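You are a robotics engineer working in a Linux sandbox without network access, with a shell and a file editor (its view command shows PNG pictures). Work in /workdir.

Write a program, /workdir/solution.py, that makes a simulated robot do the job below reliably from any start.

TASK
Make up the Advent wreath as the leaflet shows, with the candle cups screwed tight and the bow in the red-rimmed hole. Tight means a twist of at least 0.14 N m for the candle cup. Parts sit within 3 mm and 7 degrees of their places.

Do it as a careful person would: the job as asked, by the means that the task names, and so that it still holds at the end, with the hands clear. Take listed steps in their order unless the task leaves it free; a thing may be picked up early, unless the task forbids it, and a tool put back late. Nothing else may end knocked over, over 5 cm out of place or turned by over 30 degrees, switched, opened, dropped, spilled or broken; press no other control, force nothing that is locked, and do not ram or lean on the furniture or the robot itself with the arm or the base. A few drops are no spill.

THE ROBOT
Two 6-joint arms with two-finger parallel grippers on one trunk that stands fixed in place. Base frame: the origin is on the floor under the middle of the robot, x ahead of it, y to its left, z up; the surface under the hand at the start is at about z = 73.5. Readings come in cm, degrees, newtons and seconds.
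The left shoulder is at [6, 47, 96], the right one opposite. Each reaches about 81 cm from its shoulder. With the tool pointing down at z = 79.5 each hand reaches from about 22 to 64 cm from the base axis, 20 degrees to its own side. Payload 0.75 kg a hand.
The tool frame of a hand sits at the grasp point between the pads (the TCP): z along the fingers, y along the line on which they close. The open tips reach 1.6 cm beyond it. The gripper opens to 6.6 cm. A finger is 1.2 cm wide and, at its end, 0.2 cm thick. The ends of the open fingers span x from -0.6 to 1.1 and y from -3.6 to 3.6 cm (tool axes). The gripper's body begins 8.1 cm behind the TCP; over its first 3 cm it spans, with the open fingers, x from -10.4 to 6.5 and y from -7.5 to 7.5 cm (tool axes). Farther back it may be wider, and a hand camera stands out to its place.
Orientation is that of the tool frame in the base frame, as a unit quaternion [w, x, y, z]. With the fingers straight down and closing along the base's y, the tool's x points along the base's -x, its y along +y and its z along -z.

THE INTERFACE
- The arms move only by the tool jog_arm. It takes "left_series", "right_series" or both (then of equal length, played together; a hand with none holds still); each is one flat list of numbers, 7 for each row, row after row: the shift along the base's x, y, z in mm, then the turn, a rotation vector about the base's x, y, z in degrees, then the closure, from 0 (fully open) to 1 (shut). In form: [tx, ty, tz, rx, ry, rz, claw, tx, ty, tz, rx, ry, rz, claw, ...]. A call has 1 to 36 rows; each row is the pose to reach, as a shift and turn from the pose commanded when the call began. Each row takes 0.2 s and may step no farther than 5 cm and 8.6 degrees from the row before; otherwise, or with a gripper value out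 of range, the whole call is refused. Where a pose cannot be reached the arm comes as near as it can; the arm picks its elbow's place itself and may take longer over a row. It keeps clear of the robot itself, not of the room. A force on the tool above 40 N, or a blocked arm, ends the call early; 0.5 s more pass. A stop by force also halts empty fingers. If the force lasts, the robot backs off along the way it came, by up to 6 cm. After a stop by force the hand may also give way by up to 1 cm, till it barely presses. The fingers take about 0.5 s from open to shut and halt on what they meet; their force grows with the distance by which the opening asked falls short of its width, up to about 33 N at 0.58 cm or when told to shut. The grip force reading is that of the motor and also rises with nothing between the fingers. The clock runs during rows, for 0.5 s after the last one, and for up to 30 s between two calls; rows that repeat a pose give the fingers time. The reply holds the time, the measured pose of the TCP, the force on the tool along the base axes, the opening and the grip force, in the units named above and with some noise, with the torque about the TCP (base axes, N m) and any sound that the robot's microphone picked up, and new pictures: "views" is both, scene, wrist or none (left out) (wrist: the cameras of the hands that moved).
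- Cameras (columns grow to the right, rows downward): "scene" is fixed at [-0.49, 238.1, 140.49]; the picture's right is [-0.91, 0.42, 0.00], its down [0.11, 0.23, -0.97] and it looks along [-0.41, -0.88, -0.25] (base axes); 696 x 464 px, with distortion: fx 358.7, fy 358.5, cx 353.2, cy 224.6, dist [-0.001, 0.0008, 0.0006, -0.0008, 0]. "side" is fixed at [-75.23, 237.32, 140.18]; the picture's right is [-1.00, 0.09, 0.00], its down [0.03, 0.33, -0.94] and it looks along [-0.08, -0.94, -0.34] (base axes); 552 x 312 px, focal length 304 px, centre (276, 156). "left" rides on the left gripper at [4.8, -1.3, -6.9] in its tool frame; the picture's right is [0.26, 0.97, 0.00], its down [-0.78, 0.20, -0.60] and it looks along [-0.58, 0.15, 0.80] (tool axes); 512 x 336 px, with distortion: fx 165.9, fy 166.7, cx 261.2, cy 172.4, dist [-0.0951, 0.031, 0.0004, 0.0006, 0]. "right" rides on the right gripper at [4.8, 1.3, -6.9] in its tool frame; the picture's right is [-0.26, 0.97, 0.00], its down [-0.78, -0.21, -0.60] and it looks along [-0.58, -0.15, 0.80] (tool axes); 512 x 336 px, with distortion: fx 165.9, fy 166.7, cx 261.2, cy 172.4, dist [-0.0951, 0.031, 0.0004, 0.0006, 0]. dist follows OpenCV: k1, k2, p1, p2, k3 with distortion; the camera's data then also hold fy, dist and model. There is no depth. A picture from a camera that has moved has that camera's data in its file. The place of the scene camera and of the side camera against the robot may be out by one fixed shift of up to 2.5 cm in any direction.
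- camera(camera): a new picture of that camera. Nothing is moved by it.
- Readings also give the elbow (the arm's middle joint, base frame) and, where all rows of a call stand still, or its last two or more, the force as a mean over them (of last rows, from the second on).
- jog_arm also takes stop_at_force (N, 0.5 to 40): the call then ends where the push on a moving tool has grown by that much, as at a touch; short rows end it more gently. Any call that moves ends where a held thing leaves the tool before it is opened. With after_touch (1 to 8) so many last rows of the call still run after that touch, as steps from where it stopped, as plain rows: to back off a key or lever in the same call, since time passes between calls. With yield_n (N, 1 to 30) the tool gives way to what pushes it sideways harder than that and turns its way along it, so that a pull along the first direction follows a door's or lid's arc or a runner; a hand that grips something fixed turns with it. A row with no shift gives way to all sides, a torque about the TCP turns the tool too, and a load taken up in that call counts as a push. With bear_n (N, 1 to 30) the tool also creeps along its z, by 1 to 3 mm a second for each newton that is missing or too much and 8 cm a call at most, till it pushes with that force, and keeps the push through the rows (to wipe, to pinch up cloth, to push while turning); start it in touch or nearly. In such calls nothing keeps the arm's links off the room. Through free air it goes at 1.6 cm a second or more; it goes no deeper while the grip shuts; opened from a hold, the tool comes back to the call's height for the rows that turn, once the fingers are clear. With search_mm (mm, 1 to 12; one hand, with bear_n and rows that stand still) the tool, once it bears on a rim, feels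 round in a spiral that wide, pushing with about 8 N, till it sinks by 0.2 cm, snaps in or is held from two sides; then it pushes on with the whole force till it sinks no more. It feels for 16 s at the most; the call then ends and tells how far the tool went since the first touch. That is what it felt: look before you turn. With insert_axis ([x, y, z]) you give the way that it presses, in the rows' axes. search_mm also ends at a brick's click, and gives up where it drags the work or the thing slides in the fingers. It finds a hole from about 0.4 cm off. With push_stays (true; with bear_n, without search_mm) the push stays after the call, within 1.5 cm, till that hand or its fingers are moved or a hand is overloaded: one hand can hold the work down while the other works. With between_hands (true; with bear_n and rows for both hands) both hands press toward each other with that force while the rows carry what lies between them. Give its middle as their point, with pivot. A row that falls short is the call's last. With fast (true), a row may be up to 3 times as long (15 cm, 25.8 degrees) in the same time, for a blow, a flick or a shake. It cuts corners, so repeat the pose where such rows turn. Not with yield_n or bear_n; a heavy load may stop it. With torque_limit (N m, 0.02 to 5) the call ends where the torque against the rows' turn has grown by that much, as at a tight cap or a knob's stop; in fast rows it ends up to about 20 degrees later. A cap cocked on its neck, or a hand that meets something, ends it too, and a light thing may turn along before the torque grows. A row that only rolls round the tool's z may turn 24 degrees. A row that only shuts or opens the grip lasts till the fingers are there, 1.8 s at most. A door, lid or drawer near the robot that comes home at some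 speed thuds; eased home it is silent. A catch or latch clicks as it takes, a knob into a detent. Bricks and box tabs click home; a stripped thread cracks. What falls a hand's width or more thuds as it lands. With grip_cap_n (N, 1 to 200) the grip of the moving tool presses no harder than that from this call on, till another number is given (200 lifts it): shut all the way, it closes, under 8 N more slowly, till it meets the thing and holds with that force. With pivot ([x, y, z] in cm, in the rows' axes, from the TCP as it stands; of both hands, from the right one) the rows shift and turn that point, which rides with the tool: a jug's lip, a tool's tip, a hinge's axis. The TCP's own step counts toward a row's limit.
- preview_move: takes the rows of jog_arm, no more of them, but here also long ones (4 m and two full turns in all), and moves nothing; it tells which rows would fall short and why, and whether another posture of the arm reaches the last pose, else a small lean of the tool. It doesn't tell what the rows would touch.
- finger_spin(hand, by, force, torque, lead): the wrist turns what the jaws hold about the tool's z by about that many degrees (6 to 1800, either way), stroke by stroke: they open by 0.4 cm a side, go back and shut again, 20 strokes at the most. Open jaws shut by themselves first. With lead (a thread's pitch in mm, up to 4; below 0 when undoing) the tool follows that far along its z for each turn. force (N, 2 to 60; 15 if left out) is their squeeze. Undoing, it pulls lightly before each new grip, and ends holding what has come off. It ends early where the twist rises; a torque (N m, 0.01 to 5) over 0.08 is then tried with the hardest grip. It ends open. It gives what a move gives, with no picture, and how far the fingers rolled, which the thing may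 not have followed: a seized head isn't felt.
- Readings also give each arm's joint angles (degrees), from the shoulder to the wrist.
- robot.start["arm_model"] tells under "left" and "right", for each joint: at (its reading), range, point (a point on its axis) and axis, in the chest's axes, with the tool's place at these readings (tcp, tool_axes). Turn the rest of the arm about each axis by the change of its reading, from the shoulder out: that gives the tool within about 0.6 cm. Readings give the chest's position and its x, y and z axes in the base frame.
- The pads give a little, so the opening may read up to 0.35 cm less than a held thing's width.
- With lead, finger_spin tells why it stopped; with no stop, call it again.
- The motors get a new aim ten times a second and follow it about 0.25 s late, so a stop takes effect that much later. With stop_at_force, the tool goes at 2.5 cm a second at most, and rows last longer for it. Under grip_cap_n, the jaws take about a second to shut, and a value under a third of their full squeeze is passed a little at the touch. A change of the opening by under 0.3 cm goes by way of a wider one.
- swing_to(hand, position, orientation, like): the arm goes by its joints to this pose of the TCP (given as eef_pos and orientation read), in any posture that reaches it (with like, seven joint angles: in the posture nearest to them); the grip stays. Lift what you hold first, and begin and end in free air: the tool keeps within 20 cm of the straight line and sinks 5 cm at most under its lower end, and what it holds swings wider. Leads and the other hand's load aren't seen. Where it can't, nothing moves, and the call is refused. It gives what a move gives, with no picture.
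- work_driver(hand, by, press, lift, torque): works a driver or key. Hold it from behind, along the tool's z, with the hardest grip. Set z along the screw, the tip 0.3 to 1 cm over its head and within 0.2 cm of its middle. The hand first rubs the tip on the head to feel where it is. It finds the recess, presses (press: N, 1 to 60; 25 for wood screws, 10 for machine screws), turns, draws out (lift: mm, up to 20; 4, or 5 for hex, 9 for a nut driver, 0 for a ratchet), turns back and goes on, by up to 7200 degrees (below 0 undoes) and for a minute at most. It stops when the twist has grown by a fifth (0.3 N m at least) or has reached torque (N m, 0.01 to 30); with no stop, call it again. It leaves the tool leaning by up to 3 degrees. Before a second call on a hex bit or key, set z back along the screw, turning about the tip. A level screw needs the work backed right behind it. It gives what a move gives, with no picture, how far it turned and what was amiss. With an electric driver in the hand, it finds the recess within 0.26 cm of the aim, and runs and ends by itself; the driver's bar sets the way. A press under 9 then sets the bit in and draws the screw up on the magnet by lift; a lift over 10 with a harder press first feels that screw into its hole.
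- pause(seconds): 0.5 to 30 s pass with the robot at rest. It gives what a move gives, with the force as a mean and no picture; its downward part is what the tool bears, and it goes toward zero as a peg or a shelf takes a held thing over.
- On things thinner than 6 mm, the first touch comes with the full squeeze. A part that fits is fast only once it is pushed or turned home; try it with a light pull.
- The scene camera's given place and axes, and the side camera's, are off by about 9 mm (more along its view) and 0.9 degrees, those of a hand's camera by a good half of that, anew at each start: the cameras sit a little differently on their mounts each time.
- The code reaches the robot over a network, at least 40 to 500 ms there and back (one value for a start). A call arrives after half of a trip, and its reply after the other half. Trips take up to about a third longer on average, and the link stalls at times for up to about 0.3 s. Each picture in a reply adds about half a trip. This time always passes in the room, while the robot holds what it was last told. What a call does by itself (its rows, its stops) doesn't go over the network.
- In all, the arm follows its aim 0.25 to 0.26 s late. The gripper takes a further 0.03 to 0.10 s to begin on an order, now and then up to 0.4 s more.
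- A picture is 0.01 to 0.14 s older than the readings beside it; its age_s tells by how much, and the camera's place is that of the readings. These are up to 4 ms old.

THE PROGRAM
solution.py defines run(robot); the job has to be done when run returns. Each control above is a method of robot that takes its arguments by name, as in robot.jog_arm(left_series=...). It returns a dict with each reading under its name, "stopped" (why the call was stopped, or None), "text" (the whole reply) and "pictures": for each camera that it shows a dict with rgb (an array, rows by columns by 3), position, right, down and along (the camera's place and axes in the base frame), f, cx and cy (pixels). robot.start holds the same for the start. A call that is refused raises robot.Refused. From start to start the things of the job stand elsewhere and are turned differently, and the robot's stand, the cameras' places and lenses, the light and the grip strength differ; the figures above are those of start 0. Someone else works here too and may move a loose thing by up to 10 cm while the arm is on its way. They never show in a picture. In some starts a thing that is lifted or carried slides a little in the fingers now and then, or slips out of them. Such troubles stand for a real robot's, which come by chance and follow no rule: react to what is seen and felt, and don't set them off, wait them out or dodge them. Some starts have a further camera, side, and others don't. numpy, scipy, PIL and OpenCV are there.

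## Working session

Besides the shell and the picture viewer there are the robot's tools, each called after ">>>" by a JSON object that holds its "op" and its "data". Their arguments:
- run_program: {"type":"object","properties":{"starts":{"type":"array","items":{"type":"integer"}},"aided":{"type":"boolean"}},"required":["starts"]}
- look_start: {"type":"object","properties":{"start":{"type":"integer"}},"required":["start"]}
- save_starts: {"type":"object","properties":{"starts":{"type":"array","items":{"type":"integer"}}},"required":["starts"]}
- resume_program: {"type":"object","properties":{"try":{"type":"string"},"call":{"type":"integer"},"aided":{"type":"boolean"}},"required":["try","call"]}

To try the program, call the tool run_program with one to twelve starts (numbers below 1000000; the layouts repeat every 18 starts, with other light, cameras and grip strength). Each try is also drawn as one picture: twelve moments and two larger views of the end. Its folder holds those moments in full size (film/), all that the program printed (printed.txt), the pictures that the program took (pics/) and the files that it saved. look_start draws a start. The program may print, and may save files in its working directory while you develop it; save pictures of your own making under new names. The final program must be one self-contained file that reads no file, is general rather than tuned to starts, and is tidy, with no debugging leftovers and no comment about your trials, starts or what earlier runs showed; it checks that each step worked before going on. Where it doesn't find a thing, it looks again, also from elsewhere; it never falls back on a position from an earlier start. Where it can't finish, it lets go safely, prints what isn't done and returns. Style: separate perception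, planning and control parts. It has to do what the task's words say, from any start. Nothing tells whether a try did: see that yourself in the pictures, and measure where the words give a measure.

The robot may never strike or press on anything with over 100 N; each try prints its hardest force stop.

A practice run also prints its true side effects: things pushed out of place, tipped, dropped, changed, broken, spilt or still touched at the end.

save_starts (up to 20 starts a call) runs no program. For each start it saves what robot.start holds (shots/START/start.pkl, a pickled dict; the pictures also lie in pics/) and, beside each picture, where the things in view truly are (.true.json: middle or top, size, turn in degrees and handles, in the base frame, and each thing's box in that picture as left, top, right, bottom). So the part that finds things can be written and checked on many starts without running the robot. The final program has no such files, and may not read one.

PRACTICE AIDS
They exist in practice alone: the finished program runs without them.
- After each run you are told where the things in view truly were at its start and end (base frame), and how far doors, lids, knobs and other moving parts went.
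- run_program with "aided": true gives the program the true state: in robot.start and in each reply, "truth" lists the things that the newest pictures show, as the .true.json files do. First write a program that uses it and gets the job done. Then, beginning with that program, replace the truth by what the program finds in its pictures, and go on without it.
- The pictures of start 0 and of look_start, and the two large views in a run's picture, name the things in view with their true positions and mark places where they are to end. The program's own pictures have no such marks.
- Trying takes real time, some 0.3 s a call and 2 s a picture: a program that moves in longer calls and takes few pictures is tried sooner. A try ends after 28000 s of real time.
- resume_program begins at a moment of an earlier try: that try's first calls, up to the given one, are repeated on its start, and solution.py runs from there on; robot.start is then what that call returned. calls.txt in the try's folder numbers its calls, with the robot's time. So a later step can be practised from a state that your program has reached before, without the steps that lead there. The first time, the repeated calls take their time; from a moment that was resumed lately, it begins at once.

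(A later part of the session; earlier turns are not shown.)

>>> {"op": "run_program", "data": {"starts": [1,2,3,4,5,6,7,8,9,11], "aided": true}}

```text
start 1: the program ran to its end; ended at 812 s after 255 calls; force stops 0; side effects: none; picture: runs/023_start1/film.png
truly, at the start (base frame, cm): pink candle middle [53.6, 31.2, 81.2], turned -90.0 degrees; purple candle middle [53.6, 42.4, 81.2], turned -90.0 degrees; purple candle middle [53.6, 36.8, 81.2], turned -90.0 degrees; purple candle middle [53.6, 25.6, 81.2], turned -90.0 degrees; pine cone pick middle [50.0, -34.3, 75.9], turned 135.0 degrees; pine cone pick middle [54.4, -38.3, 75.6], turned 63.0 degrees; pine cone pick middle [58.4, -40.1, 75.0], turned 35.0 degrees; pine cone pick middle [44.0, -38.2, 75.7], turned 61.0 degrees; red bauble pick middle [36.4, -28.3, 75.6], turned 164.0 degrees; red bauble pick middle [42.2, -16.4, 77.3], turned -5.0 degrees; gold bauble pick middle [47.8, -30.5, 75.6], turned -62.0 degrees; bow pick middle [30.9, -14.5, 77.0], turned 78.0 degrees; candle cup middle [50.7, 50.8, 75.3], turned 111.0 degrees; candle cup middle [26.3, 42.5, 76.0], turned 174.0 degrees; candle cup middle [26.9, 34.6, 76.0], turned 126.0 degrees; candle cup middle [44.1, 46.7, 76.0], turned 79.0 degrees
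truly, at the end (base frame, cm): pink candle middle [32.1, -3.0, 85.3], turned 106.0 degrees; purple candle middle [53.6, 42.4, 81.2], turned -90.0 degrees; purple candle middle [53.6, 36.8, 81.2], turned -90.0 degrees; purple candle middle [53.6, 25.6, 81.2], turned -90.0 degrees; pine cone pick middle [50.0, -34.3, 75.9], turned 135.0 degrees; pine cone pick middle [54.4, -38.3, 75.6], turned 63.0 degrees; pine cone pick middle [58.4, -40.1, 75.0], turned 28.0 degrees; red bauble pick middle [36.4, -28.3, 75.6], turned 164.0 degrees; red bauble pick middle [42.2, -16.4, 77.3], turned -5.0 degrees; gold bauble pick middle [47.8, -30.5, 75.6], turned -62.0 degrees; gold bauble pick middle [66.8, -38.0, 75.4], turned -72.0 degrees; bow pick middle [30.9, -14.5, 77.0], turned 78.0 degrees; candle cup middle [50.7, 50.8, 75.3], turned 111.0 degrees; candle cup middle [26.3, 42.5, 76.0], turned 174.0 degrees; candle cup middle [26.9, 34.6, 76.0], turned 126.0 degrees; candle cup middle [32.1, -3.1, 79.2], turned -92.0 degrees

start 2: the program ran to its end; ended at 705 s after 233 calls; force stops 0; side effects: adv candle1 is still touched; picture: runs/023_start2/film.png
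truly, at the start (base frame, cm): pink candle middle [53.6, 26.2, 81.2], turned -90.0 degrees; purple candle middle [53.6, 37.4, 81.2], turned -90.0 degrees; purple candle middle [53.6, 31.8, 81.2], turned -90.0 degrees; purple candle middle [53.6, 20.6, 81.2], turned -90.0 degrees; pine cone pick middle [56.7, -30.0, 76.2], turned -26.0 degrees; pine cone pick middle [42.4, -50.9, 75.3], turned 43.0 degrees; pine cone pick middle [28.2, -28.9, 75.9], turned -5.0 degrees; pine cone pick middle [38.3, -53.3, 75.0], turned 158.0 degrees; red bauble pick middle [49.3, -24.9, 75.6], turned 129.0 degrees; gold bauble pick middle [47.0, -23.3, 77.0], turned 172.0 degrees; gold bauble pick middle [34.5, -55.7, 74.7], turned -53.0 degrees; bow pick middle [37.1, -23.5, 76.2], turned -103.0 degrees; candle cup middle [32.5, 30.4, 76.0], turned 159.0 degrees; candle cup middle [29.1, 38.6, 76.0], turned -49.0 degrees; candle cup middle [58.3, 36.8, 76.0], turned 103.0 degrees; candle cup middle [56.5, 49.9, 75.1], turned -91.0 degrees
truly, at the end (base frame, cm): pink candle middle [53.6, 26.2, 81.2], turned -90.0 degrees; purple candle middle [51.4, 11.4, 85.4], turned -89.0 degrees; purple candle middle [57.9, 19.9, 77.2], turned -38.0 degrees; purple candle middle [53.9, 21.5, 81.3], turned -79.0 degrees; pine cone pick middle [42.4, -50.9, 75.3], turned 43.0 degrees; pine cone pick middle [28.2, -28.9, 75.9], turned -5.0 degrees; pine cone pick middle [38.3, -53.3, 75.0], turned 158.0 degrees; red bauble pick middle [49.4, -25.0, 75.6], turned 127.0 degrees; gold bauble pick middle [47.0, -23.5, 77.0], turned 167.0 degrees; gold bauble pick middle [34.5, -55.7, 74.7], turned -53.0 degrees; bow pick middle [37.1, -23.6, 76.2], turned -103.0 degrees; candle cup middle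 [51.4, 11.4, 79.4], turned 151.0 degrees; candle cup middle [57.0, 13.6, 76.3], turned 0.0 degrees; candle cup middle [58.3, 36.8, 76.0], turned 103.0 degrees; candle cup middle [56.8, 9.8, 76.3], turned 91.0 degrees; fir ring middle [41.1, 5.3, 76.3], turned -104.0 degrees

start 3: the program ran to its end; ended at 894 s after 309 calls; force stops 0; side effects: none; picture: runs/023_start3/film.png
truly, at the start (base frame, cm): pink candle middle [53.6, 26.2, 81.2], turned -90.0 degrees; purple candle middle [53.6, 37.4, 81.2], turned -90.0 degrees; purple candle middle [53.6, 31.8, 81.2], turned -90.0 degrees; purple candle middle [53.6, 20.6, 81.2], turned -90.0 degrees; pine cone pick middle [39.0, -19.5, 75.9], turned -108.0 degrees; pine cone pick middle [46.5, -52.7, 75.0], turned -175.0 degrees; red bauble pick middle [49.6, -29.9, 76.0], turned -111.0 degrees; red bauble pick middle [59.7, -30.4, 75.6], turned 102.0 degrees; gold bauble pick middle [50.1, -24.3, 75.6], turned 93.0 degrees; gold bauble pick middle [40.9, -34.4, 76.4], turned -128.0 degrees; bow pick middle [35.4, -31.7, 76.2], turned -62.0 degrees; candle cup middle [28.2, 22.4, 76.0], turned 119.0 degrees; candle cup middle [40.4, 45.7, 75.3], turned -152.0 degrees; candle cup middle [47.3, 25.1, 76.0], turned -149.0 degrees; candle cup middle [54.7, 45.6, 75.3], turned -157.0 degrees; fir ring middle [41.1, 0.0, 76.3], turned -90.0 degrees
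truly, at the end (base frame, cm): pink candle middle [53.6, 26.1, 81.2], turned -90.0 degrees; purple candle middle [33.7, 9.1, 85.1], turned -121.0 degrees; purple candle middle [53.6, 31.7, 81.2], turned -90.0 degrees; purple candle middle [53.6, 20.5, 81.2], turned -90.0 degrees; pine cone pick middle [46.5, -52.7, 75.0], turned -175.0 degrees; bow pick middle [35.5, -31.8, 76.2], turned -61.0 degrees; candle cup middle [33.7, 9.1, 79.1], turned 122.0 degrees; candle cup middle [40.4, 45.7, 75.3], turned -152.0 degrees; candle cup middle [47.3, 25.0, 76.0], turned -149.0 degrees; candle cup middle [54.7, 45.6, 75.3], turned -157.0 degrees; fir ring middle [41.8, 0.3, 76.3], turned -92.0 degrees; wreath project board middle [49.4, -0.1, 75.2], turned -90.0 degrees; leaflet middle [68.0, -0.1, 87.7], turned -90.0 degrees; birch log head middle [45.3, 19.0, 41.5], turned -90.0 degrees

start 4: the program ran to its end; ended at 714 s after 255 calls; force stops 0; side effects: none; picture: runs/023_start4/film.png
truly, at the start (base frame, cm): pink candle middle [53.6, 31.2, 81.2], turned -90.0 degrees; purple candle middle [53.6, 42.4, 81.2], turned -90.0 degrees; purple candle middle [53.6, 36.8, 81.2], turned -90.0 degrees; purple candle middle [53.6, 25.6, 81.2], turned -90.0 degrees; pine cone pick middle [50.3, -48.9, 75.0], turned 167.0 degrees; pine cone pick middle [39.1, -38.0, 76.2], turned -61.0 degrees; pine cone pick middle [39.8, -26.7, 76.2], turned 69.0 degrees; pine cone pick middle [65.4, -28.1, 75.9], turned 102.0 degrees; red bauble pick middle [46.6, -27.2, 75.6], turned 130.0 degrees; red bauble pick middle [29.8, -27.8, 75.6], turned 139.0 degrees; gold bauble pick middle [46.3, -11.0, 75.6], turned 162.0 degrees; gold bauble pick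 middle [57.9, -32.1, 75.6], turned 89.0 degrees; bow pick middle [29.3, -23.9, 76.2], turned -31.0 degrees; candle cup middle [40.3, 31.6, 76.0], turned -91.0 degrees; candle cup middle [32.0, 42.6, 76.0], turned -137.0 degrees; candle cup middle [42.6, 43.8, 76.0], turned 66.0 degrees
truly, at the end (base frame, cm): pink candle middle [53.6, 31.2, 81.2], turned -90.0 degrees; purple candle middle [53.9, -9.9, 77.8], turned 102.0 degrees; purple candle middle [48.5, -4.7, 85.1], turned -6.0 degrees; purple candle middle [53.6, 25.6, 81.2], turned -90.0 degrees; pine cone pick middle [39.1, -38.0, 76.2], turned -61.0 degrees; pine cone pick middle [39.8, -26.7, 76.2], turned 69.0 degrees; pine cone pick middle [65.4, -28.1, 75.9], turned 102.0 degrees; red bauble pick middle [46.6, -27.2, 75.6], turned 133.0 degrees; red bauble pick middle [29.8, -27.8, 75.6], turned 136.0 degrees; gold bauble pick middle [45.8, -11.9, 75.6], turned -140.0 degrees; gold bauble pick middle [57.9, -32.1, 75.6], turned 89.0 degrees; bow pick middle [29.3, -23.9, 76.2], turned -31.0 degrees; candle cup middle [40.3, 31.6, 76.0], turned -91.0 degrees; candle cup middle [32.0, 42.6, 76.0], turned -137.0 degrees; candle cup middle [48.6, -4.8, 79.1], turned 152.0 degrees; candle cup middle [39.8, 37.4, 76.0], turned 4.0 degrees

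start 5: the program ran to its end; ended at 1144 s after 411 calls; force stops 0; side effects: none; picture: runs/023_start5/film.png
truly, at the start (base frame, cm): pink candle middle [53.6, 26.2, 81.2], turned -90.0 degrees; purple candle middle [53.6, 37.4, 81.2], turned -90.0 degrees; purple candle middle [53.6, 31.8, 81.2], turned -90.0 degrees; purple candle middle [53.6, 20.6, 81.2], turned -90.0 degrees; pine cone pick middle [55.3, -37.8, 78.0], turned -79.0 degrees; pine cone pick middle [48.8, -38.7, 75.9], turned 170.0 degrees; pine cone pick middle [45.6, -42.6, 75.8], turned 36.0 degrees; red bauble pick middle [37.7, -24.2, 75.6], turned 98.0 degrees; red bauble pick middle [36.6, -29.5, 75.6], turned 159.0 degrees; gold bauble pick middle [36.7, -34.2, 75.6], turned 75.0 degrees; gold bauble pick middle [60.1, -22.9, 75.6], turned 34.0 degrees; bow pick middle [47.5, -22.0, 76.2], turned -131.0 degrees; candle cup middle [40.3, 26.9, 76.0], turned -89.0 degrees; candle cup middle [27.1, 33.1, 76.0], turned 28.0 degrees; candle cup middle [34.3, 41.3, 76.0], turned 176.0 degrees; candle cup middle [62.9, 28.0, 76.0], turned -8.0 degrees
truly, at the end (base frame, cm): pink candle middle [53.7, 26.2, 81.2], turned -90.0 degrees; purple candle middle [53.7, 37.4, 81.2], turned -90.0 degrees; purple candle middle [53.7, 31.8, 81.2], turned -90.0 degrees; purple candle middle [53.7, 20.6, 81.2], turned -90.0 degrees; pine cone pick middle [44.4, 13.7, 76.3], turned 166.0 degrees; pine cone pick middle [47.4, -3.9, 75.9], turned -24.0 degrees; red bauble pick middle [39.4, 10.1, 78.1], turned -170.0 degrees; bow pick middle [29.1, -3.3, 77.8], turned -74.0 degrees; candle cup middle [40.4, 26.9, 76.0], turned -89.0 degrees; candle cup middle [27.2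, 33.2, 76.0], turned 28.0 degrees; candle cup middle [34.4, 41.4, 76.0], turned 176.0 degrees; candle cup middle [63.0, 28.0, 76.0], turned -8.0 degrees; fir ring middle [40.9, -1.8, 76.3], turned -82.0 degrees; wreath project board middle [49.4, 0.0, 75.2], turned -90.0 degrees; leaflet middle [68.0, 0.0, 87.7], turned -90.0 degrees; birch log head middle [45.3, 19.0, 41.5], turned -90.0 degrees

start 6: the program ran to its end; ended at 1107 s after 389 calls; force stops 0; side effects: none; picture: runs/023_start6/film.png
truly, at the start (base frame, cm): pink candle middle [53.6, 26.2, 81.2], turned -90.0 degrees; purple candle middle [53.6, 37.4, 81.2], turned -90.0 degrees; purple candle middle [53.6, 31.8, 81.2], turned -90.0 degrees; purple candle middle [53.6, 20.6, 81.2], turned -90.0 degrees; pine cone pick middle [55.6, -47.2, 75.3], turned -89.0 degrees; pine cone pick middle [40.9, -31.1, 76.2], turned 27.0 degrees; pine cone pick middle [38.2, -35.7, 75.9], turned -103.0 degrees; pine cone pick middle [32.3, -36.8, 75.9], turned 90.0 degrees; red bauble pick middle [45.1, -45.9, 74.7], turned -38.0 degrees; red bauble pick middle [57.0, -24.9, 75.6], turned 2.0 degrees; gold bauble pick middle [69.5, -24.7, 75.6], turned -4.0 degrees; gold bauble pick middle [47.8, -15.5, 75.6], turned 89.0 degrees; bow pick middle [27.1, -31.9, 77.0], turned 74.0 degrees; candle cup middle [60.3, 35.7, 76.0], turned -51.0 degrees; candle cup middle [48.4, 20.5, 76.0], turned 178.0 degrees; candle cup middle [47.2, 43.2, 76.0], turned -44.0 degrees
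truly, at the end (base frame, cm): pink candle middle [53.6, 26.2, 81.2], turned -90.0 degrees; purple candle middle [53.6, 37.4, 81.2], turned -90.0 degrees; purple candle middle [53.6, 31.8, 81.2], turned -90.0 degrees; purple candle middle [53.6, 20.6, 81.2], turned -90.0 degrees; pine cone pick middle [55.6, -47.2, 75.3], turned -89.0 degrees; pine cone pick middle [40.9, -31.1, 76.2], turned 27.0 degrees; pine cone pick middle [45.8, -11.6, 78.4], turned 18.0 degrees; pine cone pick middle [32.3, -36.7, 75.9], turned 90.0 degrees; red bauble pick middle [45.1, -45.9, 74.7], turned -38.0 degrees; red bauble pick middle [57.1, -24.9, 75.6], turned 1.0 degrees; gold bauble pick middle [52.4, 2.3, 78.1], turned -166.0 degrees; bow pick middle [28.8, -1.3, 77.8], turned -65.0 degrees; candle cup middle [60.3, 35.7, 76.0], turned -51.0 degrees; candle cup middle [48.4, 20.5, 76.0], turned 178.0 degrees; candle cup middle [47.2, 43.2, 76.0], turned -44.0 degrees; candle cup middle [32.4, 38.8, 76.0], turned -61.0 degrees

start 7: the program ran to its end; ended at 1027 s after 338 calls; force stops 0; side effects: none; picture: runs/023_start7/film.png
truly, at the start (base frame, cm): pink candle middle [53.6, 26.2, 81.2], turned -90.0 degrees; purple candle middle [53.6, 37.4, 81.2], turned -90.0 degrees; purple candle middle [53.6, 31.8, 81.2], turned -90.0 degrees; purple candle middle [53.6, 20.6, 81.2], turned -90.0 degrees; pine cone pick middle [50.6, -23.0, 75.9], turned 172.0 degrees; pine cone pick middle [34.7, -35.2, 75.9], turned 172.0 degrees; pine cone pick middle [37.7, -30.8, 75.9], turned 46.0 degrees; pine cone pick middle [65.8, -35.9, 75.9], turned -94.0 degrees; red bauble pick middle [50.9, -40.0, 75.6], turned -10.0 degrees; red bauble pick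 middle [56.5, -18.4, 75.6], turned 26.0 degrees; gold bauble pick middle [23.4, -31.8, 75.6], turned -130.0 degrees; bow pick middle [39.5, -22.1, 77.0], turned 9.0 degrees; candle cup middle [52.9, 46.4, 75.3], turned -59.0 degrees; candle cup middle [29.4, 39.8, 76.0], turned 45.0 degrees; candle cup middle [61.3, 33.4, 76.0], turned 121.0 degrees; candle cup middle [25.5, 28.9, 76.0], turned -74.0 degrees
truly, at the end (base frame, cm): pink candle middle [53.6, 26.2, 81.2], turned -90.0 degrees; purple candle middle [53.6, 37.4, 81.2], turned -90.0 degrees; purple candle middle [53.6, 31.8, 81.2], turned -90.0 degrees; purple candle middle [53.6, 20.6, 81.2], turned -90.0 degrees; pine cone pick middle [50.6, -23.0, 75.9], turned 172.0 degrees; pine cone pick middle [37.7, -30.7, 75.9], turned 46.0 degrees; red bauble pick middle [50.9, -40.0, 75.6], turned -10.0 degrees; red bauble pick middle [56.5, -18.3, 75.6], turned 26.0 degrees; gold bauble pick middle [52.9, -2.5, 78.1], turned -167.0 degrees; bow pick middle [29.5, 1.5, 79.1], turned -93.0 degrees; candle cup middle [52.9, 46.4, 75.3], turned -59.0 degrees; candle cup middle [29.4, 39.8, 76.0], turned 45.0 degrees; candle cup middle [61.3, 33.4, 76.0], turned 121.0 degrees; candle cup middle [25.5, 28.9, 76.0], turned -74.0 degrees; fir ring middle [41.1, 0.0, 76.3], turned -90.0 degrees; wreath project board middle [49.4, 0.0, 75.2], turned -90.0 degrees

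start 8: the program ran to its end; ended at 1579 s after 520 calls; force stops 0; side effects: none; picture: runs/023_start8/film.png
truly, at the start (base frame, cm): pink candle middle [53.6, 26.2, 81.2], turned -90.0 degrees; purple candle middle [53.6, 37.4, 81.2], turned -90.0 degrees; purple candle middle [53.6, 31.8, 81.2], turned -90.0 degrees; purple candle middle [53.6, 20.6, 81.2], turned -90.0 degrees; pine cone pick middle [63.3, -29.0, 75.9], turned 161.0 degrees; pine cone pick middle [39.4, -37.5, 75.9], turned -53.0 degrees; pine cone pick middle [37.8, -31.2, 75.9], turned -82.0 degrees; pine cone pick middle [38.0, -46.2, 75.0], turned -19.0 degrees; red bauble pick middle [69.3, -29.6, 75.6], turned 30.0 degrees; gold bauble pick middle [49.8, -23.9, 75.6], turned 89.0 degrees; gold bauble pick middle [22.6, -39.3, 75.6], turned -166.0 degrees; bow pick middle [27.5, -20.7, 77.0], turned -31.0 degrees; candle cup middle [25.7, 31.9, 76.0], turned 23.0 degrees; candle cup middle [27.7, 25.0, 76.0], turned 135.0 degrees; candle cup middle [27.9, 38.7, 76.0], turned -99.0 degrees; candle cup middle [55.8, 42.5, 76.0], turned -3.0 degrees
truly, at the end (base frame, cm): pink candle middle [53.6, 26.2, 81.2], turned -90.0 degrees; purple candle middle [53.6, 37.4, 81.2], turned -90.0 degrees; purple candle middle [53.6, 31.8, 81.2], turned -90.0 degrees; purple candle middle [53.6, 20.6, 81.2], turned -90.0 degrees; pine cone pick middle [63.4, -29.0, 75.9], turned 161.0 degrees; pine cone pick middle [39.4, -37.5, 75.9], turned -53.0 degrees; pine cone pick middle [36.7, 11.0, 78.4], turned 119.0 degrees; pine cone pick middle [49.9, 34.6, 75.9], turned -3.0 degrees; red bauble pick middle [69.3, -29.6, 75.6], turned 24.0 degrees; gold bauble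 pick middle [52.7, -2.8, 78.1], turned 166.0 degrees; gold bauble pick middle [56.2, -12.3, 75.6], turned 136.0 degrees; bow pick middle [27.5, -20.7, 77.0], turned -31.0 degrees; candle cup middle [25.7, 31.9, 76.0], turned 23.0 degrees; candle cup middle [27.7, 25.0, 76.0], turned 135.0 degrees; candle cup middle [27.9, 38.7, 76.0], turned -99.0 degrees; candle cup middle [55.8, 42.5, 76.0], turned -3.0 degrees

start 9: the program ran to its end; ended at 1227 s after 411 calls; force stops 1, the hardest at 43 N; side effects: none; picture: runs/023_start9/film.png
truly, at the start (base frame, cm): pink candle middle [53.6, 26.2, 81.2], turned -90.0 degrees; purple candle middle [53.6, 37.4, 81.2], turned -90.0 degrees; purple candle middle [53.6, 31.8, 81.2], turned -90.0 degrees; purple candle middle [53.6, 20.6, 81.2], turned -90.0 degrees; pine cone pick middle [46.7, -16.5, 75.9], turned -22.0 degrees; pine cone pick middle [50.3, -46.8, 75.0], turned -133.0 degrees; pine cone pick middle [44.8, -50.5, 75.0], turned 48.0 degrees; red bauble pick middle [21.0, -29.1, 75.3], turned -141.0 degrees; red bauble pick middle [40.6, -40.8, 75.6], turned -101.0 degrees; gold bauble pick middle [38.6, -35.2, 75.6], turned -64.0 degrees; gold bauble pick middle [69.8, -29.4, 75.6], turned -32.0 degrees; bow pick middle [37.5, -28.5, 76.3], turned -165.0 degrees; candle cup middle [59.0, 32.8, 76.0], turned -166.0 degrees; candle cup middle [26.5, 29.6, 76.0], turned 67.0 degrees; candle cup middle [62.6, 39.7, 76.0], turned 44.0 degrees; candle cup middle [33.1, 39.0, 76.0], turned 156.0 degrees
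truly, at the end (base frame, cm): pink candle middle [53.6, 26.2, 81.2], turned -90.0 degrees; purple candle middle [53.6, 37.4, 81.2], turned -90.0 degrees; purple candle middle [53.6, 31.8, 81.2], turned -90.0 degrees; purple candle middle [53.6, 20.6, 81.2], turned -90.0 degrees; pine cone pick middle [38.7, 5.1, 75.9], turned -24.0 degrees; pine cone pick middle [50.4, -46.6, 75.0], turned -134.0 degrees; pine cone pick middle [41.0, 0.5, 76.2], turned -71.0 degrees; red bauble pick middle [39.7, 10.9, 78.1], turned -122.0 degrees; red bauble pick middle [49.8, 21.4, 75.6], turned 33.0 degrees; gold bauble pick middle [38.6, -35.2, 75.6], turned -61.0 degrees; bow pick middle [28.7, -2.0, 77.8], turned -116.0 degrees; candle cup middle [59.0, 32.8, 76.0], turned -166.0 degrees; candle cup middle [26.5, 29.6, 76.0], turned 67.0 degrees; candle cup middle [62.6, 39.7, 76.0], turned 44.0 degrees; candle cup middle [33.1, 39.0, 76.0], turned 156.0 degrees; fir ring middle [40.6, -1.0, 76.3], turned -85.0 degrees

start 11: the program ran to its end; ended at 940 s after 318 calls; force stops 0; side effects: none; picture: runs/023_start11/film.png
truly, at the start (base frame, cm): pink candle middle [53.6, 26.2, 81.2], turned -90.0 degrees; purple candle middle [53.6, 37.4, 81.2], turned -90.0 degrees; purple candle middle [53.6, 31.8, 81.2], turned -90.0 degrees; purple candle middle [53.6, 20.6, 81.2], turned -90.0 degrees; pine cone pick middle [47.5, -49.2, 75.0], turned 102.0 degrees; pine cone pick middle [57.1, -33.6, 76.2], turned 112.0 degrees; pine cone pick middle [39.6, -34.8, 75.9], turned -108.0 degrees; pine cone pick middle [29.1, -27.3, 75.9], turned 171.0 degrees; red bauble pick middle [37.6, -59.2, 74.7], turned -161.0 degrees; red bauble pick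 middle [49.5, -17.1, 75.6], turned 120.0 degrees; gold bauble pick middle [30.9, -53.3, 74.7], turned 56.0 degrees; gold bauble pick middle [63.6, -27.8, 75.6], turned 30.0 degrees; bow pick middle [50.6, -35.9, 76.3], turned -50.0 degrees; candle cup middle [31.1, 24.7, 76.0], turned 164.0 degrees; candle cup middle [27.7, 32.8, 76.0], turned -92.0 degrees; candle cup middle [41.0, 19.1, 76.0], turned 128.0 degrees
truly, at the end (base frame, cm): pink candle middle [53.6, 26.2, 81.2], turned -90.0 degrees; purple candle middle [53.6, 37.4, 81.2], turned -90.0 degrees; purple candle middle [53.6, 31.8, 81.2], turned -90.0 degrees; purple candle middle [53.6, 20.6, 81.2], turned -90.0 degrees; pine cone pick middle [45.8, -11.3, 78.4], turned 135.0 degrees; pine cone pick middle [39.6, -34.8, 75.9], turned -108.0 degrees; pine cone pick middle [29.1, -27.3, 75.9], turned 171.0 degrees; red bauble pick middle [41.3, -12.3, 78.1], turned -64.0 degrees; gold bauble pick middle [30.9, -53.3, 74.7], turned 56.0 degrees; gold bauble pick middle [63.6, -27.8, 75.6], turned 26.0 degrees; bow pick middle [29.0, -0.7, 77.8], turned -79.0 degrees; candle cup middle [31.1, 24.7, 76.0], turned 164.0 degrees; candle cup middle [27.7, 32.8, 76.0], turned -92.0 degrees; candle cup middle [41.0, 19.1, 76.0], turned 128.0 degrees; candle cup middle [36.8, 38.0, 76.0], turned 138.0 degrees; fir ring middle [41.0, -0.3, 76.3], turned -88.0 degrees
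```

```bash
cd /workdir; cat > dev/pk.py <<'EOF'
import re,sys,glob,numpy as np,collections
R=collections.defaultdict(list)
for f in sorted(glob.glob(f'/workdir/runs/{sys.argv[1]}_start*/dev.log')):
    k=int(f.split('start')[1].split('/')[0]); line=''
    for l in open(f):
        if 'STEP' in l:
            if line: print(k,step,line)
            step=' '.join(l.split()[2:4]); line=''
        if 'TROUBLE' in l: line+=' T:'+l.split('TROUBLE')[1].strip()[:40]
        if 'PECK' not in l: continue
        kind,v=l.split()[2:4]; A=[np.array(x.split(),float) for x in re.findall(r'\[([-\d. ]+)\]',l.split('aim')[1]) if ',' not in x]
        aim,a,b=A[:3]; c=A[3] if len(A)==5 else None; ok=b[2]<-3.5
        R[kind,v].append((ok,a[2]<-2.7,np.hypot(*a[:2]),c[2] if c is not None else np.nan)); line+=' %s:%s'%(v,('%d'%-c[2] if c is not None else 'in') if ok else '-')
    print(k,step,line)
for k in sorted(R):
    x=np.array(R[k],float); print(k,'n',len(x),'ok',int(x[:,0].sum()),'free',int(x[:,1].sum()),'off ok',np.sort(x[x[:,0]>0,2]).round(1)[-4:],'off bad',np.sort(x[x[:,0]==0,2]).round(1),'jam',int((x[:,3]>-10).sum()))
EOF
python3 dev/pk.py 023
```

```text
1 12 cup  1:- 2:in 3:in 0:in 1:in 2:- 2:in
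1 12 pink  1:13 2:12 3:13 0:- 1:14 2:13
11 0 bow  3:14 0:14 1:15 2:- 3:15 0:15 1:14 2:13
11 9 cone  3:12 0:12 1:15 2:12 3:- 0:- 1:12 2:- 3:- 0:11
11 10 red  3:- 0:5 1:12 2:4 3:4 0:- 1:12 2:- 3:- 0:12
2 5 cup  T:the left arm fell short
2 5 cup  2:in 3:in 0:- 1:in 2:- 3:in 0:in T:out of reach
2 5 cup  T:the cup is no longer there
2 5 cup  T:the site is not where it was
2 5 cup  T:no part within reach
2 5 purple  T:the purple has moved
2 5 purple  T:the site is not where it was
2 5 purple  T:the site is not where it was
2 5 purple  T:the purple has moved
2 5 purple  T:stopped in row 7 (left hand): the arm wa
3 1 cup  3:in 0:in 1:- 2:- 3:in 0:- 1:- 2:- 2:- 2:- 2:- 2:in
3 1 purple  3:14 0:14 1:14 2:15 3:14 0:13 1:16 2:13
4 8 cup  0:- 1:in 2:- 3:in 0:in 1:in
4 8 purple  T:no way to move the right arm
4 8 purple  0:15 1:16 2:14 3:16 0:- 1:16
5 0 bow  1:10 2:- 3:11 0:12 1:9 2:10 3:10 0:9
5 4 cone  T:the cone has moved
5 4 cone  T:the cone is no longer there
5 4 cone  1:- 2:- 3:- 0:- 1:- 2:11 3:- 0:- T:the cone can't be put in as it is held
5 4 cone  1:10 2:- 3:- 0:11 1:10 T:the cone can't be put in as it is held
5 3 red  1:- 2:- 3:11 0:12 1:- 2:- 3:10 0:- 1:9
6 9 cone  2:12 3:9 0:- 1:10 2:12 3:12 0:12 1:11
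6 0 bow  2:- 3:13 0:15 1:13 T:the bow won't stay upright in the finger
6 0 bow  2:12 3:12 0:- 1:- 2:14 3:- 0:- 1:15
6 6 gold  2:- 3:11 0:10 1:- 2:- 3:- 0:- 1:9
7 7 gold  3:- 0:- 1:- 2:- 3:- 0:- 1:9 2:10
7 11 cone  3:- 0:11 1:11 2:- 3:12 0:12 1:13 2:- 3:12
7 0 bow  3:- 0:- 1:13 2:- 3:- 0:- 1:- 2:- 3:- 0:- 1:- 2:6
8 10 red  0:14 1:12 2:12 3:14 0:14 1:14 2:12 3:12
8 2 cone  T:the cone is no longer there
8 2 cone  0:- 1:10 2:- 3:12 0:11 1:12 2:- 3:- T:the cone can't be put in as it is held
8 2 cone  0:13 1:10 2:- 3:12 0:- 1:12 2:- 3:- 0:12
8 7 gold  0:13 1:13 T:the gold can't be put in as it is held
8 7 gold  0:- 1:- 2:11 3:- 0:8 T:the gold can't be put in as it is held
8 7 gold  0:11 1:- 2:11 3:- 0:12 1:10 2:9 3:11
9 2 cone  1:11 2:14 3:- 0:- 1:7 T:the cone can't be put in as it is held
9 2 cone  T:stopped in row 3 (right hand): the force
9 3 red  1:- 2:11 3:- 0:11 1:11 2:12 3:12 0:- T:the red can't be put in as it is held
9 3 red  1:13 2:- 3:- 0:13 1:13 2:14 3:- 0:15
9 0 bow  1:13 2:- 3:11 0:12 1:12 2:11 3:10 0:12
('bow', '0') n 12 ok 7 free 4 off ok [0.4 0.6 0.9 1.3] off bad [0.8 0.9 1.4 1.5 1.6] jam 1
('bow', '1') n 12 ok 9 free 2 off ok [1.1 1.2 1.2 1.4] off bad [1.1 1.3 3.1] jam 1
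('bow', '2') n 12 ok 6 free 1 off ok [1.  1.1 1.3 1.5] off bad [0.9 1.2 1.4 1.5 1.6 1.6] jam 1
('bow', '3') n 12 ok 8 free 1 off ok [1.4 1.4 2.4 2.4] off bad [0.4 0.5 1.  1.3] jam 0
('cone', '0') n 16 ok 9 free 2 off ok [0.9 1.1 1.2 1.2] off bad [0.7 0.8 1.  1.3 1.6 2.  2.4] jam 0
('cone', '1') n 16 ok 14 free 3 off ok [1.4 1.5 1.6 1.8] off bad [1.5 2.1] jam 1
('cone', '2') n 14 ok 5 free 1 off ok [0.3 0.7 1.7 1.8] off bad [0.9 1.  1.  1.6 1.7 1.8 2.1 2.1 2.6] jam 0
('cone', '3') n 16 ok 7 free 2 off ok [0.6 1.2 1.9 2. ] off bad [0.6 0.9 1.2 1.2 1.4 1.5 2.  2.3 2.5] jam 1
('cup', '0') n 7 ok 4 free 3 off ok [0.1 0.3 0.5 1. ] off bad [0.5 1.7 1.8] jam 0
('cup', '1') n 7 ok 4 free 1 off ok [0.9 1.  1.2 1.7] off bad [0.5 1.3 2. ] jam 0
('cup', '2') n 12 ok 4 free 0 off ok [0.1 1.1 1.2 2.4] off bad [0.4 0.5 0.6 0.7 1.4 1.8 2.7 3. ] jam 0
('cup', '3') n 6 ok 6 free 2 off ok [0.8 0.8 1.1 1.2] off bad [] jam 0
('gold', '0') n 9 ok 5 free 2 off ok [1.3 1.6 1.6 2.7] off bad [1.  2.2 2.3 3. ] jam 1
('gold', '1') n 8 ok 4 free 4 off ok [0.3 1.1 1.4 3.7] off bad [0.2 0.5 0.7 1.2] jam 2
('gold', '2') n 7 ok 4 free 0 off ok [0.6 0.8 1.2 1.3] off bad [0.5 0.9 1.3] jam 1
('gold', '3') n 7 ok 2 free 2 off ok [0.1 1.3] off bad [0.6 0.8 1.  1.2 1.9] jam 0
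('pink', '0') n 1 ok 0 free 0 off ok [] off bad [2.6] jam 0
('pink', '1') n 2 ok 2 free 0 off ok [0.8 1.2] off bad [] jam 0
('pink', '2') n 2 ok 2 free 0 off ok [0.2 1.4] off bad [] jam 0
('pink', '3') n 1 ok 1 free 0 off ok [1.4] off bad [] jam 0
('purple', '0') n 4 ok 3 free 0 off ok [0.5 1.1 1.5] off bad [0.9] jam 0
('purple', '1') n 4 ok 4 free 2 off ok [0.2 0.2 1.7 2.9] off bad [] jam 0
('purple', '2') n 3 ok 3 free 0 off ok [0.3 0.6 1.1] off bad [] jam 0
('purple', '3') n 3 ok 3 free 1 off ok [0.9 1.1 1.4] off bad [] jam 0
('red', '0') n 11 ok 8 free 3 off ok [1.2 1.5 1.5 1.6] off bad [0.4 0.8 1.4] jam 1
('red', '1') n 11 ok 8 free 1 off ok [1.5 1.8 1.8 2.6] off bad [0.8 1.1 1.4] jam 1
('red', '2') n 10 ok 6 free 1 off ok [1.3 1.7 1.9 2. ] off bad [0.6 1.2 1.9 3.5] jam 1
('red', '3') n 11 ok 6 free 3 off ok [0.5 0.9 1.5 3.5] off bad [0.5 0.6 2.2 3.1 3.2] jam 1
```

```bash
cd /workdir; for s in 1 3 4; do echo "=== $s"; grep -v "travel" runs/023_start$s/dev.log | grep -v " back \| site \| held \| lower \|PECK p\| in \[" | cut -c1-175 | awk '/turned/{n++; if(n>3 && $5!="True" && $4<900) next} {print}'; done
```

```text
=== 1
[42] survey 40 Counter({'cone': 1, 'purple': 1, 'pink': 1}) #0
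[42] STEP 12 cup 
[46]   inspect cup [44.08 47.4  76.08] [-0.56 -0.29  0.01] 25 0.67 #1
[46]   move left 2.60 [0.03 0.   0.85] [ 0.17  0.   -0.98] None 
[47]   pregrasp [-0.06 -0.01 -0.04] 0.54 #2
[49]   at [-0.01 -0.03  0.11] [-7.4 -0.1  5.6] 
[50]   gap 2.55 17.20 
[65] PECK cup 1 aim [-1.66 -0.35] a [-1.47 -1.37 -0.4 ] b [-1.15 -2.65 -0.77] c None Fz [6.1 8.  7.4] ([32.3, -3.7, 79.8], 66.0, 5) 
[75] PECK cup 2 aim [0.87 1.46] a [2.08 1.16 0.22] b [ 1.52  0.14 -3.63] c None Fz [6.5 3.5 3.9] ([32.5, -3.3, 79.5], 66.0, 5) 
[81]       the left tool went since the first touch: [0.1, -0.09, -0.03] 
[82] PECK cup 3 aim [0. 0.] a [ 0.78 -0.01 -2.74] b [ 2.15 -0.24 -3.72] c None Fz [2.5 7.6 7.4] ([32.6, -3.4, 79.4], 66.0, 0) 
[92] PECK cup 0 aim [0. 0.] a [ 0.41 -0.31 -2.45] b [ 1.17 -0.29 -4.16] c None Fz [2.8 3.1 2.8] ([32.3, -3.0, 79.4], 65.0, 4) 
[99] PECK cup 1 aim [0. 0.] a [ 0.83 -0.62 -2.36] b [ 1.13 -0.55 -3.82] c None Fz [2.8 4.8 4. ] ([32.3, -3.0, 79.5], 64.0, 5) 
[106] PECK cup 2 aim [-0.9  -0.43] a [-0.55 -2.96  0.4 ] b [ 1.82 -3.22 -0.28] c None Fz [5.4 5.6 6.2] ([32.3, -3.3, 79.9], 66.0, 6) 
[116] PECK cup 2 aim [0. 0.] a [ 0.35 -1.07 -0.13] b [ 1.94 -0.63 -4.52] c None Fz [3.7 2.1 1.1] ([32.3, -3.1, 79.4], 66.0, 0) 
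[119]     span (np.int64(-90), np.int64(40)) lean 18.00 2.15 [-0.68  0.14  0.07] [ 67.52  46.1   68.99 -17.6   58.09  68.5 ] 
[124]     turned 11 110 121 False twist [0.01 0.09 0.12] gap 2.57 25.90 [-0.22 -0.27  0.07] 
[129]     turned 11 110 244 False twist [0.22 0.06 0.08] gap 2.57 25.30 [-0.3  -0.26 -0.02] 
[134]     turned 11 110 366 False twist [0.14 0.12 0.04] gap 2.56 25.70 [-0.29 -0.14 -0.07] 
[145]     more 18.0 0.12 0.05 ([32.3, -3.2, 79.2], -64.0, 0) ([40.9, 5.2, 76.3], -91.0, 0) 
[147]     more 14.7 0.08 0.02 ([32.3, -3.2, 79.2], -67.0, 0) ([40.9, 5.2, 76.3], -91.0, 0) 
[149]     more 11.3 0.10 0.08 ([32.3, -3.2, 79.2], -71.0, 0) ([40.9, 5.2, 76.3], -91.0, 0) 
[151]     more 8.0 0.07 -0.00 ([32.3, -3.2, 79.2], -74.0, 0) ([40.9, 5.2, 76.3], -91.0, 0) 
[153]     more 4.4 0.03 0.02 ([32.3, -3.2, 79.2], -78.0, 0) ([40.9, 5.2, 76.3], -91.0, 0) 
[155]     more 0.7 0.06 -0.03 ([32.3, -3.2, 79.2], -81.0, 0) ([40.9, 5.2, 76.3], -91.0, 0) 
[157]     more -2.7 0.03 -0.01 ([32.3, -3.2, 79.2], -84.0, 0) None 
[159]     more -6.0 -0.00 0.01 ([32.3, -3.2, 79.2], -88.0, 0) None 
[162]   confirm [ 0.21 -0.13  0.05] 5.60 0.78 #25
[162]     true ([32.3, -3.2, 79.2], -88.0, 0) None 
[162] STEP 12 pink 
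[187] search None 24 Counter({'cone': 1}) #26
[190]   inspect pink [54.12 31.82 81.02] [ 0.04 -0.2   0.25] 0 0.56 #27
[190]   move left 1.30 [1.   0.   1.81] [-0.42  0.   -0.91] None 
[192]   pregrasp [-0.32  0.58  0.5 ] 0.55 #28
[194]   at [ 0.09 -0.    0.02] [ 2.1 -1.2  2.7] 
[195]   gap 1.93 17.70 
[255]   confirm [-0.11  0.13  0.5 ] 0.40 0.44 #45
[255]     true ([32.1, -3.0, 85.3], 106.0, 0) None 
[255] END calls 255 pics 131 wall 1423 cpu 62 
=== 3
[42] survey 40 Counter() #0
[42] STEP 1 cup 
[45]   inspect cup [27.64 22.84 76.46] [ 0.1  -0.02  0.16] 0 0.79 #1
[45]   move left 0.40 [0.   0.   0.85] [-0.  0. -1.] None 
[46]   pregrasp [-0.04 -0.01 -0.02] 0.72 #2
[48]   at [-0.04 -0.   -0.  ] [1.1 0.2 3.4] 
[49]   gap 2.60 19.80 
[61] PECK cup 3 aim [0. 0.] a [-0.9  -0.66 -1.09] b [ 0.81  0.35 -6.41] c None Fz [5.  0.4 0.4] ([32.7, 8.5, 79.5], 120.0, 4) 
[67] PECK cup 0 aim [0. 0.] a [-0.02 -0.26 -3.2 ] b [-0.62  0.44 -6.14] c None Fz [2.3 2.  2.3] ([32.6, 8.6, 79.4], 121.0, 0) 
[77] PECK cup 1 aim [0. 0.] a [-0.48 -0.01 -1.92] b [ 0.52 -1.59 -2.47] c None Fz [6.4 8.3 9.1] ([33.6, 8.6, 79.9], 120.0, 4) 
[84] PECK cup 2 aim [0. 0.] a [ 0.17 -0.71 -1.62] b [ 0.99 -1.35 -2.07] c None Fz [5.7 6.5 6.3] ([33.6, 8.6, 79.9], 121.0, 5) 
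[91] PECK cup 3 aim [0. 0.] a [-0.87 -0.78 -2.78] b [ 0.45  2.15 -7.8 ] c None Fz [3.8 1.8 1. ] ([33.6, 8.9, 79.4], 123.0, 4) 
[101] PECK cup 0 aim [0. 0.] a [ 0.33  0.43 -1.91] b [ 1.82 -1.06 -2.08] c None Fz [6.  8.1 6.9] ([33.8, 8.8, 79.9], 124.0, 7) 
[108] PECK cup 1 aim [0.76 0.66] a [ 1.34 -0.14 -2.25] b [ 2.12 -0.8  -2.45] c None Fz [5.1 8.1 8.6] ([33.8, 8.8, 79.9], 124.0, 7) 
[114] PECK cup 2 aim [-0.99 -0.1 ] a [-0.51  0.01 -2.05] b [ 0.23 -0.9  -2.23] c None Fz [ 5.4 10.5 10.3] ([33.7, 8.8, 79.9], 124.0, 7) 
[120] PECK cup 2 aim [0. 0.] a [ 0.23  0.28 -2.62] b [ 0.3  -0.28 -2.6 ] c None Fz [8.4 7.8 8.8] ([33.7, 8.8, 79.9], 124.0, 7) 
[127] PECK cup 2 aim [0. 0.] a [ 0.42 -0.4  -1.76] b [ 1.72 -1.77 -1.61] c None Fz [ 8.7  9.  10.4] ([33.8, 8.6, 79.9], 124.0, 7) 
[133] PECK cup 2 aim [0. 0.] a [-0.29 -1.38 -1.74] b [ 1.99 -2.05 -1.71] c None Fz [5.6 7.9 8.8] ([33.8, 8.6, 79.9], 124.0, 8) 
[143] PECK cup 2 aim [0. 0.] a [ 0.02 -0.12 -1.99] b [ 0.46  0.48 -6.31] c None Fz [4.  4.4 4.9] ([33.6, 8.9, 79.4], 116.0, 0) 
[145]     span (np.int64(-65), np.int64(65)) lean 10.00 2.15 [ 0.11 -0.06 -0.34] [52.77 34.92 89.25  3.42 56.87 50.6 ] 
[151]     turned 11 109 121 False twist [0.05 0.13 0.17] gap 2.61 25.40 [ 0.04 -0.06 -0.12] 
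[158]     turned 11 110 243 False twist [0.06 0.09 0.18] gap 2.59 25.10 [ 0.05 -0.03 -0.03] 
[163]     turned 11 109 365 False twist [0.08 0.1  0.07] gap 2.59 24.80 [ 0.03 -0.02  0.02] 
[200]     more 54.4 0.37 0.34 ([33.7, 9.1, 79.1], 131.0, 0) ([41.8, 0.3, 76.3], -92.0, 0) 
[202]     more 51.4 0.30 0.27 ([33.7, 9.1, 79.1], 129.0, 0) ([41.8, 0.3, 76.3], -92.0, 0) 
[204]     more 48.8 0.35 0.31 ([33.7, 9.1, 79.1], 127.0, 0) ([41.8, 0.3, 76.3], -92.0, 0) 
[206]     more 45.5 0.28 0.28 ([33.7, 9.1, 79.1], 126.0, 0) ([41.8, 0.3, 76.3], -92.0, 0) 
[208]     more 42.7 0.30 0.28 ([33.7, 9.1, 79.1], 126.0, 0) ([41.8, 0.3, 76.3], -92.0, 0) 
[210]     more 39.8 0.26 0.34 ([33.7, 9.1, 79.1], 126.0, 0) ([41.8, 0.3, 76.3], -92.0, 0) 
[212]     more 37.5 0.43 0.41 ([33.7, 9.1, 79.1], 124.0, 0) ([41.8, 0.3, 76.3], -92.0, 0) 
[214]     more 35.0 0.43 0.41 ([33.7, 9.1, 79.1], 122.0, 0) ([41.8, 0.3, 76.3], -92.0, 0) 
[217]   confirm [-0.16 -0.27  0.85] 17.80 0.84 #35
[217]     true ([33.7, 9.1, 79.1], 122.0, 0) ([41.8, 0.3, 76.3], -92.0, 0) 
[217] STEP 1 purple 
[220]   inspect purple [53.07 38.73 80.92] [ 0.26  0.42 -0.16] 16 0.46 #36
[220]   move left 0.40 [-0.56  0.   -0.71] [-0.71  0.   -0.71] None 
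[221]   pregrasp [-0.27 -0.13  0.33] 0.26 #37
[223]   at [0.14 0.06 0.21] [1.8 0.7 3. ] 
[224]   gap 2.03 19.60 
[309]   confirm [0.   0.2  0.18] 0.60 0.48 #62
[309]     true ([33.7, 9.1, 85.1], -121.0, 0) ([41.8, 0.3, 76.3], -92.0, 0) 
[309] END calls 309 pics 132 wall 1542 cpu 55 
=== 4
[42] survey 40 Counter() #0
[42] STEP 8 cup 
[46]   inspect cup [43.4  42.88 77.03] [ 0.02 -0.17 -0.12] 23 0.75 #1
[46]   move left 4.50 [-0.04  0.    0.86] [-0.26  0.   -0.97] [41.47  4.48 77.08] 
[48]   pregrasp [-0.01  0.1  -0.02] 0.74 #2
[50]   at [ 0.07 -0.    0.03] [ 0.7 -0.6  2.2] 
[51]   gap 2.62 17.60 
[53]   in hand [-0.17  0.04 -0.17] 10.46 0.57 #3
[63] STEP 8 cup 
[66]   inspect cup [42.06  4.22 77.1 ] [ 0.44 -0.39  0.02] 0 0.82 #4
[66]   move right 1.80 [-0.05  0.    0.86] [-0.31  0.   -0.95] None 
[67]   pregrasp [-0.04 -0.   -0.02] 0.70 #5
[69]   at [-0.09  0.05 -0.07] [ -7.  -12.7   2.5] 
[70]   gap 2.53 17.00 
[84] PECK cup 0 aim [-0.38 -1.66] a [ 0.68 -1.71 -0.  ] b [ 1.43 -3.14 -1.27] c None Fz [1.8 5.  5. ] ([49.9, -3.3, 79.9], 162.0, 4) 
[90] PECK cup 1 aim [-0.02 -1.  ] a [ 0.69 -1.02 -1.88] b [-0.33 -2.08 -6.38] c None Fz [5.6 4.2 3.4] ([49.6, -3.5, 79.4], 157.0, 0) 
[97] PECK cup 2 aim [ 0.6 -0.8] a [ 1.46 -1.04 -1.56] b [ 2.81 -2.2  -1.85] c None Fz [5.  4.8 4.9] ([49.5, -3.5, 79.9], 158.0, 4) 
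[104] PECK cup 3 aim [0.6 0.8] a [ 0.78  0.06 -2.42] b [-1.61  0.27 -6.85] c None Fz [ 3.6  1.4 -1. ] ([49.1, -4.0, 79.4], 157.0, 0) 
[111] PECK cup 0 aim [-0.9  -0.44] a [-0.79 -0.65 -3.5 ] b [-2.68 -0.88 -6.69] c None Fz [3.  4.4 5.7] ([48.9, -4.3, 79.4], 154.0, 0) 
[117] PECK cup 1 aim [0. 0.] a [ 0.25  0.82 -2.52] b [-1.55  0.17 -6.81] c None Fz [3.4 5.3 4.6] ([48.5, -4.7, 79.4], 154.0, 0) 
[120]     span (np.int64(-85), np.int64(45)) lean 18.00 2.15 [-0.05 -0.06 -0.03] [ 41.43  48.07  64.2   10.16  52.37 -46.91] 
[127]     turned 12 110 122 False twist [ 0.08 -0.01 -0.08] gap 2.65 30.50 [-0.1   0.04 -0.05] 
[132]     turned 11 110 244 False twist [ 0.03 -0.08 -0.08] gap 2.66 29.60 [-0.02  0.02 -0.07] 
[137]     turned 12 110 367 False twist [ 0.01 -0.08 -0.08] gap 2.64 30.10 [-0.07 -0.04 -0.12] 
[168]       !! stopped in row 26 (right hand): the torque grew by the amount asked; the commanded pose is now the measured one 
[170]     more -77.7 0.32 0.30 ([48.5, -4.8, 79.1], 151.0, 0) None 
[173]   confirm [-0.42 -0.25  0.2 ] 9.40 0.83 #20
[173]     true ([48.5, -4.8, 79.1], 151.0, 0) None 
[173] STEP 8 purple 
[177]   inspect purple [54.56 41.86 81.77] [-0.26 -0.23 -0.09] 0 0.49 #21
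[177]   move left 0.60 [-0.42  0.   -0.82] [-0.57  0.   -0.82] None 
[179]   pregrasp [ 0.01 -0.39  0.38] 0.39 #22
[181]   at [-0.06  0.03 -0.01] [1.9 0.3 3.4] 
[182]   gap 1.97 17.80 
[185]   TROUBLE no way to move the right arm 
[187] STEP 8 purple 
[190]   inspect purple [54.36 36.06 81.88] [-0.2  -0.28  0.02] 0 0.37 #23
[190]   move left 0.60 [-0.42  0.   -0.82] [-0.57  0.   -0.82] None 
[192]   pregrasp [-0.03 -0.4   0.42] 0.43 #24
[194]   at [-0.03 -0.04 -0.17] [1.1 1.  1.7] 
[195]   gap 1.91 17.40 
[255]   confirm [ 0.01 -0.1   0.16] 3.70 0.40 #39
[255]     true ([48.5, -4.7, 85.1], -6.0, 0) None 
[255] END calls 255 pics 96 wall 1279 cpu 47 
```

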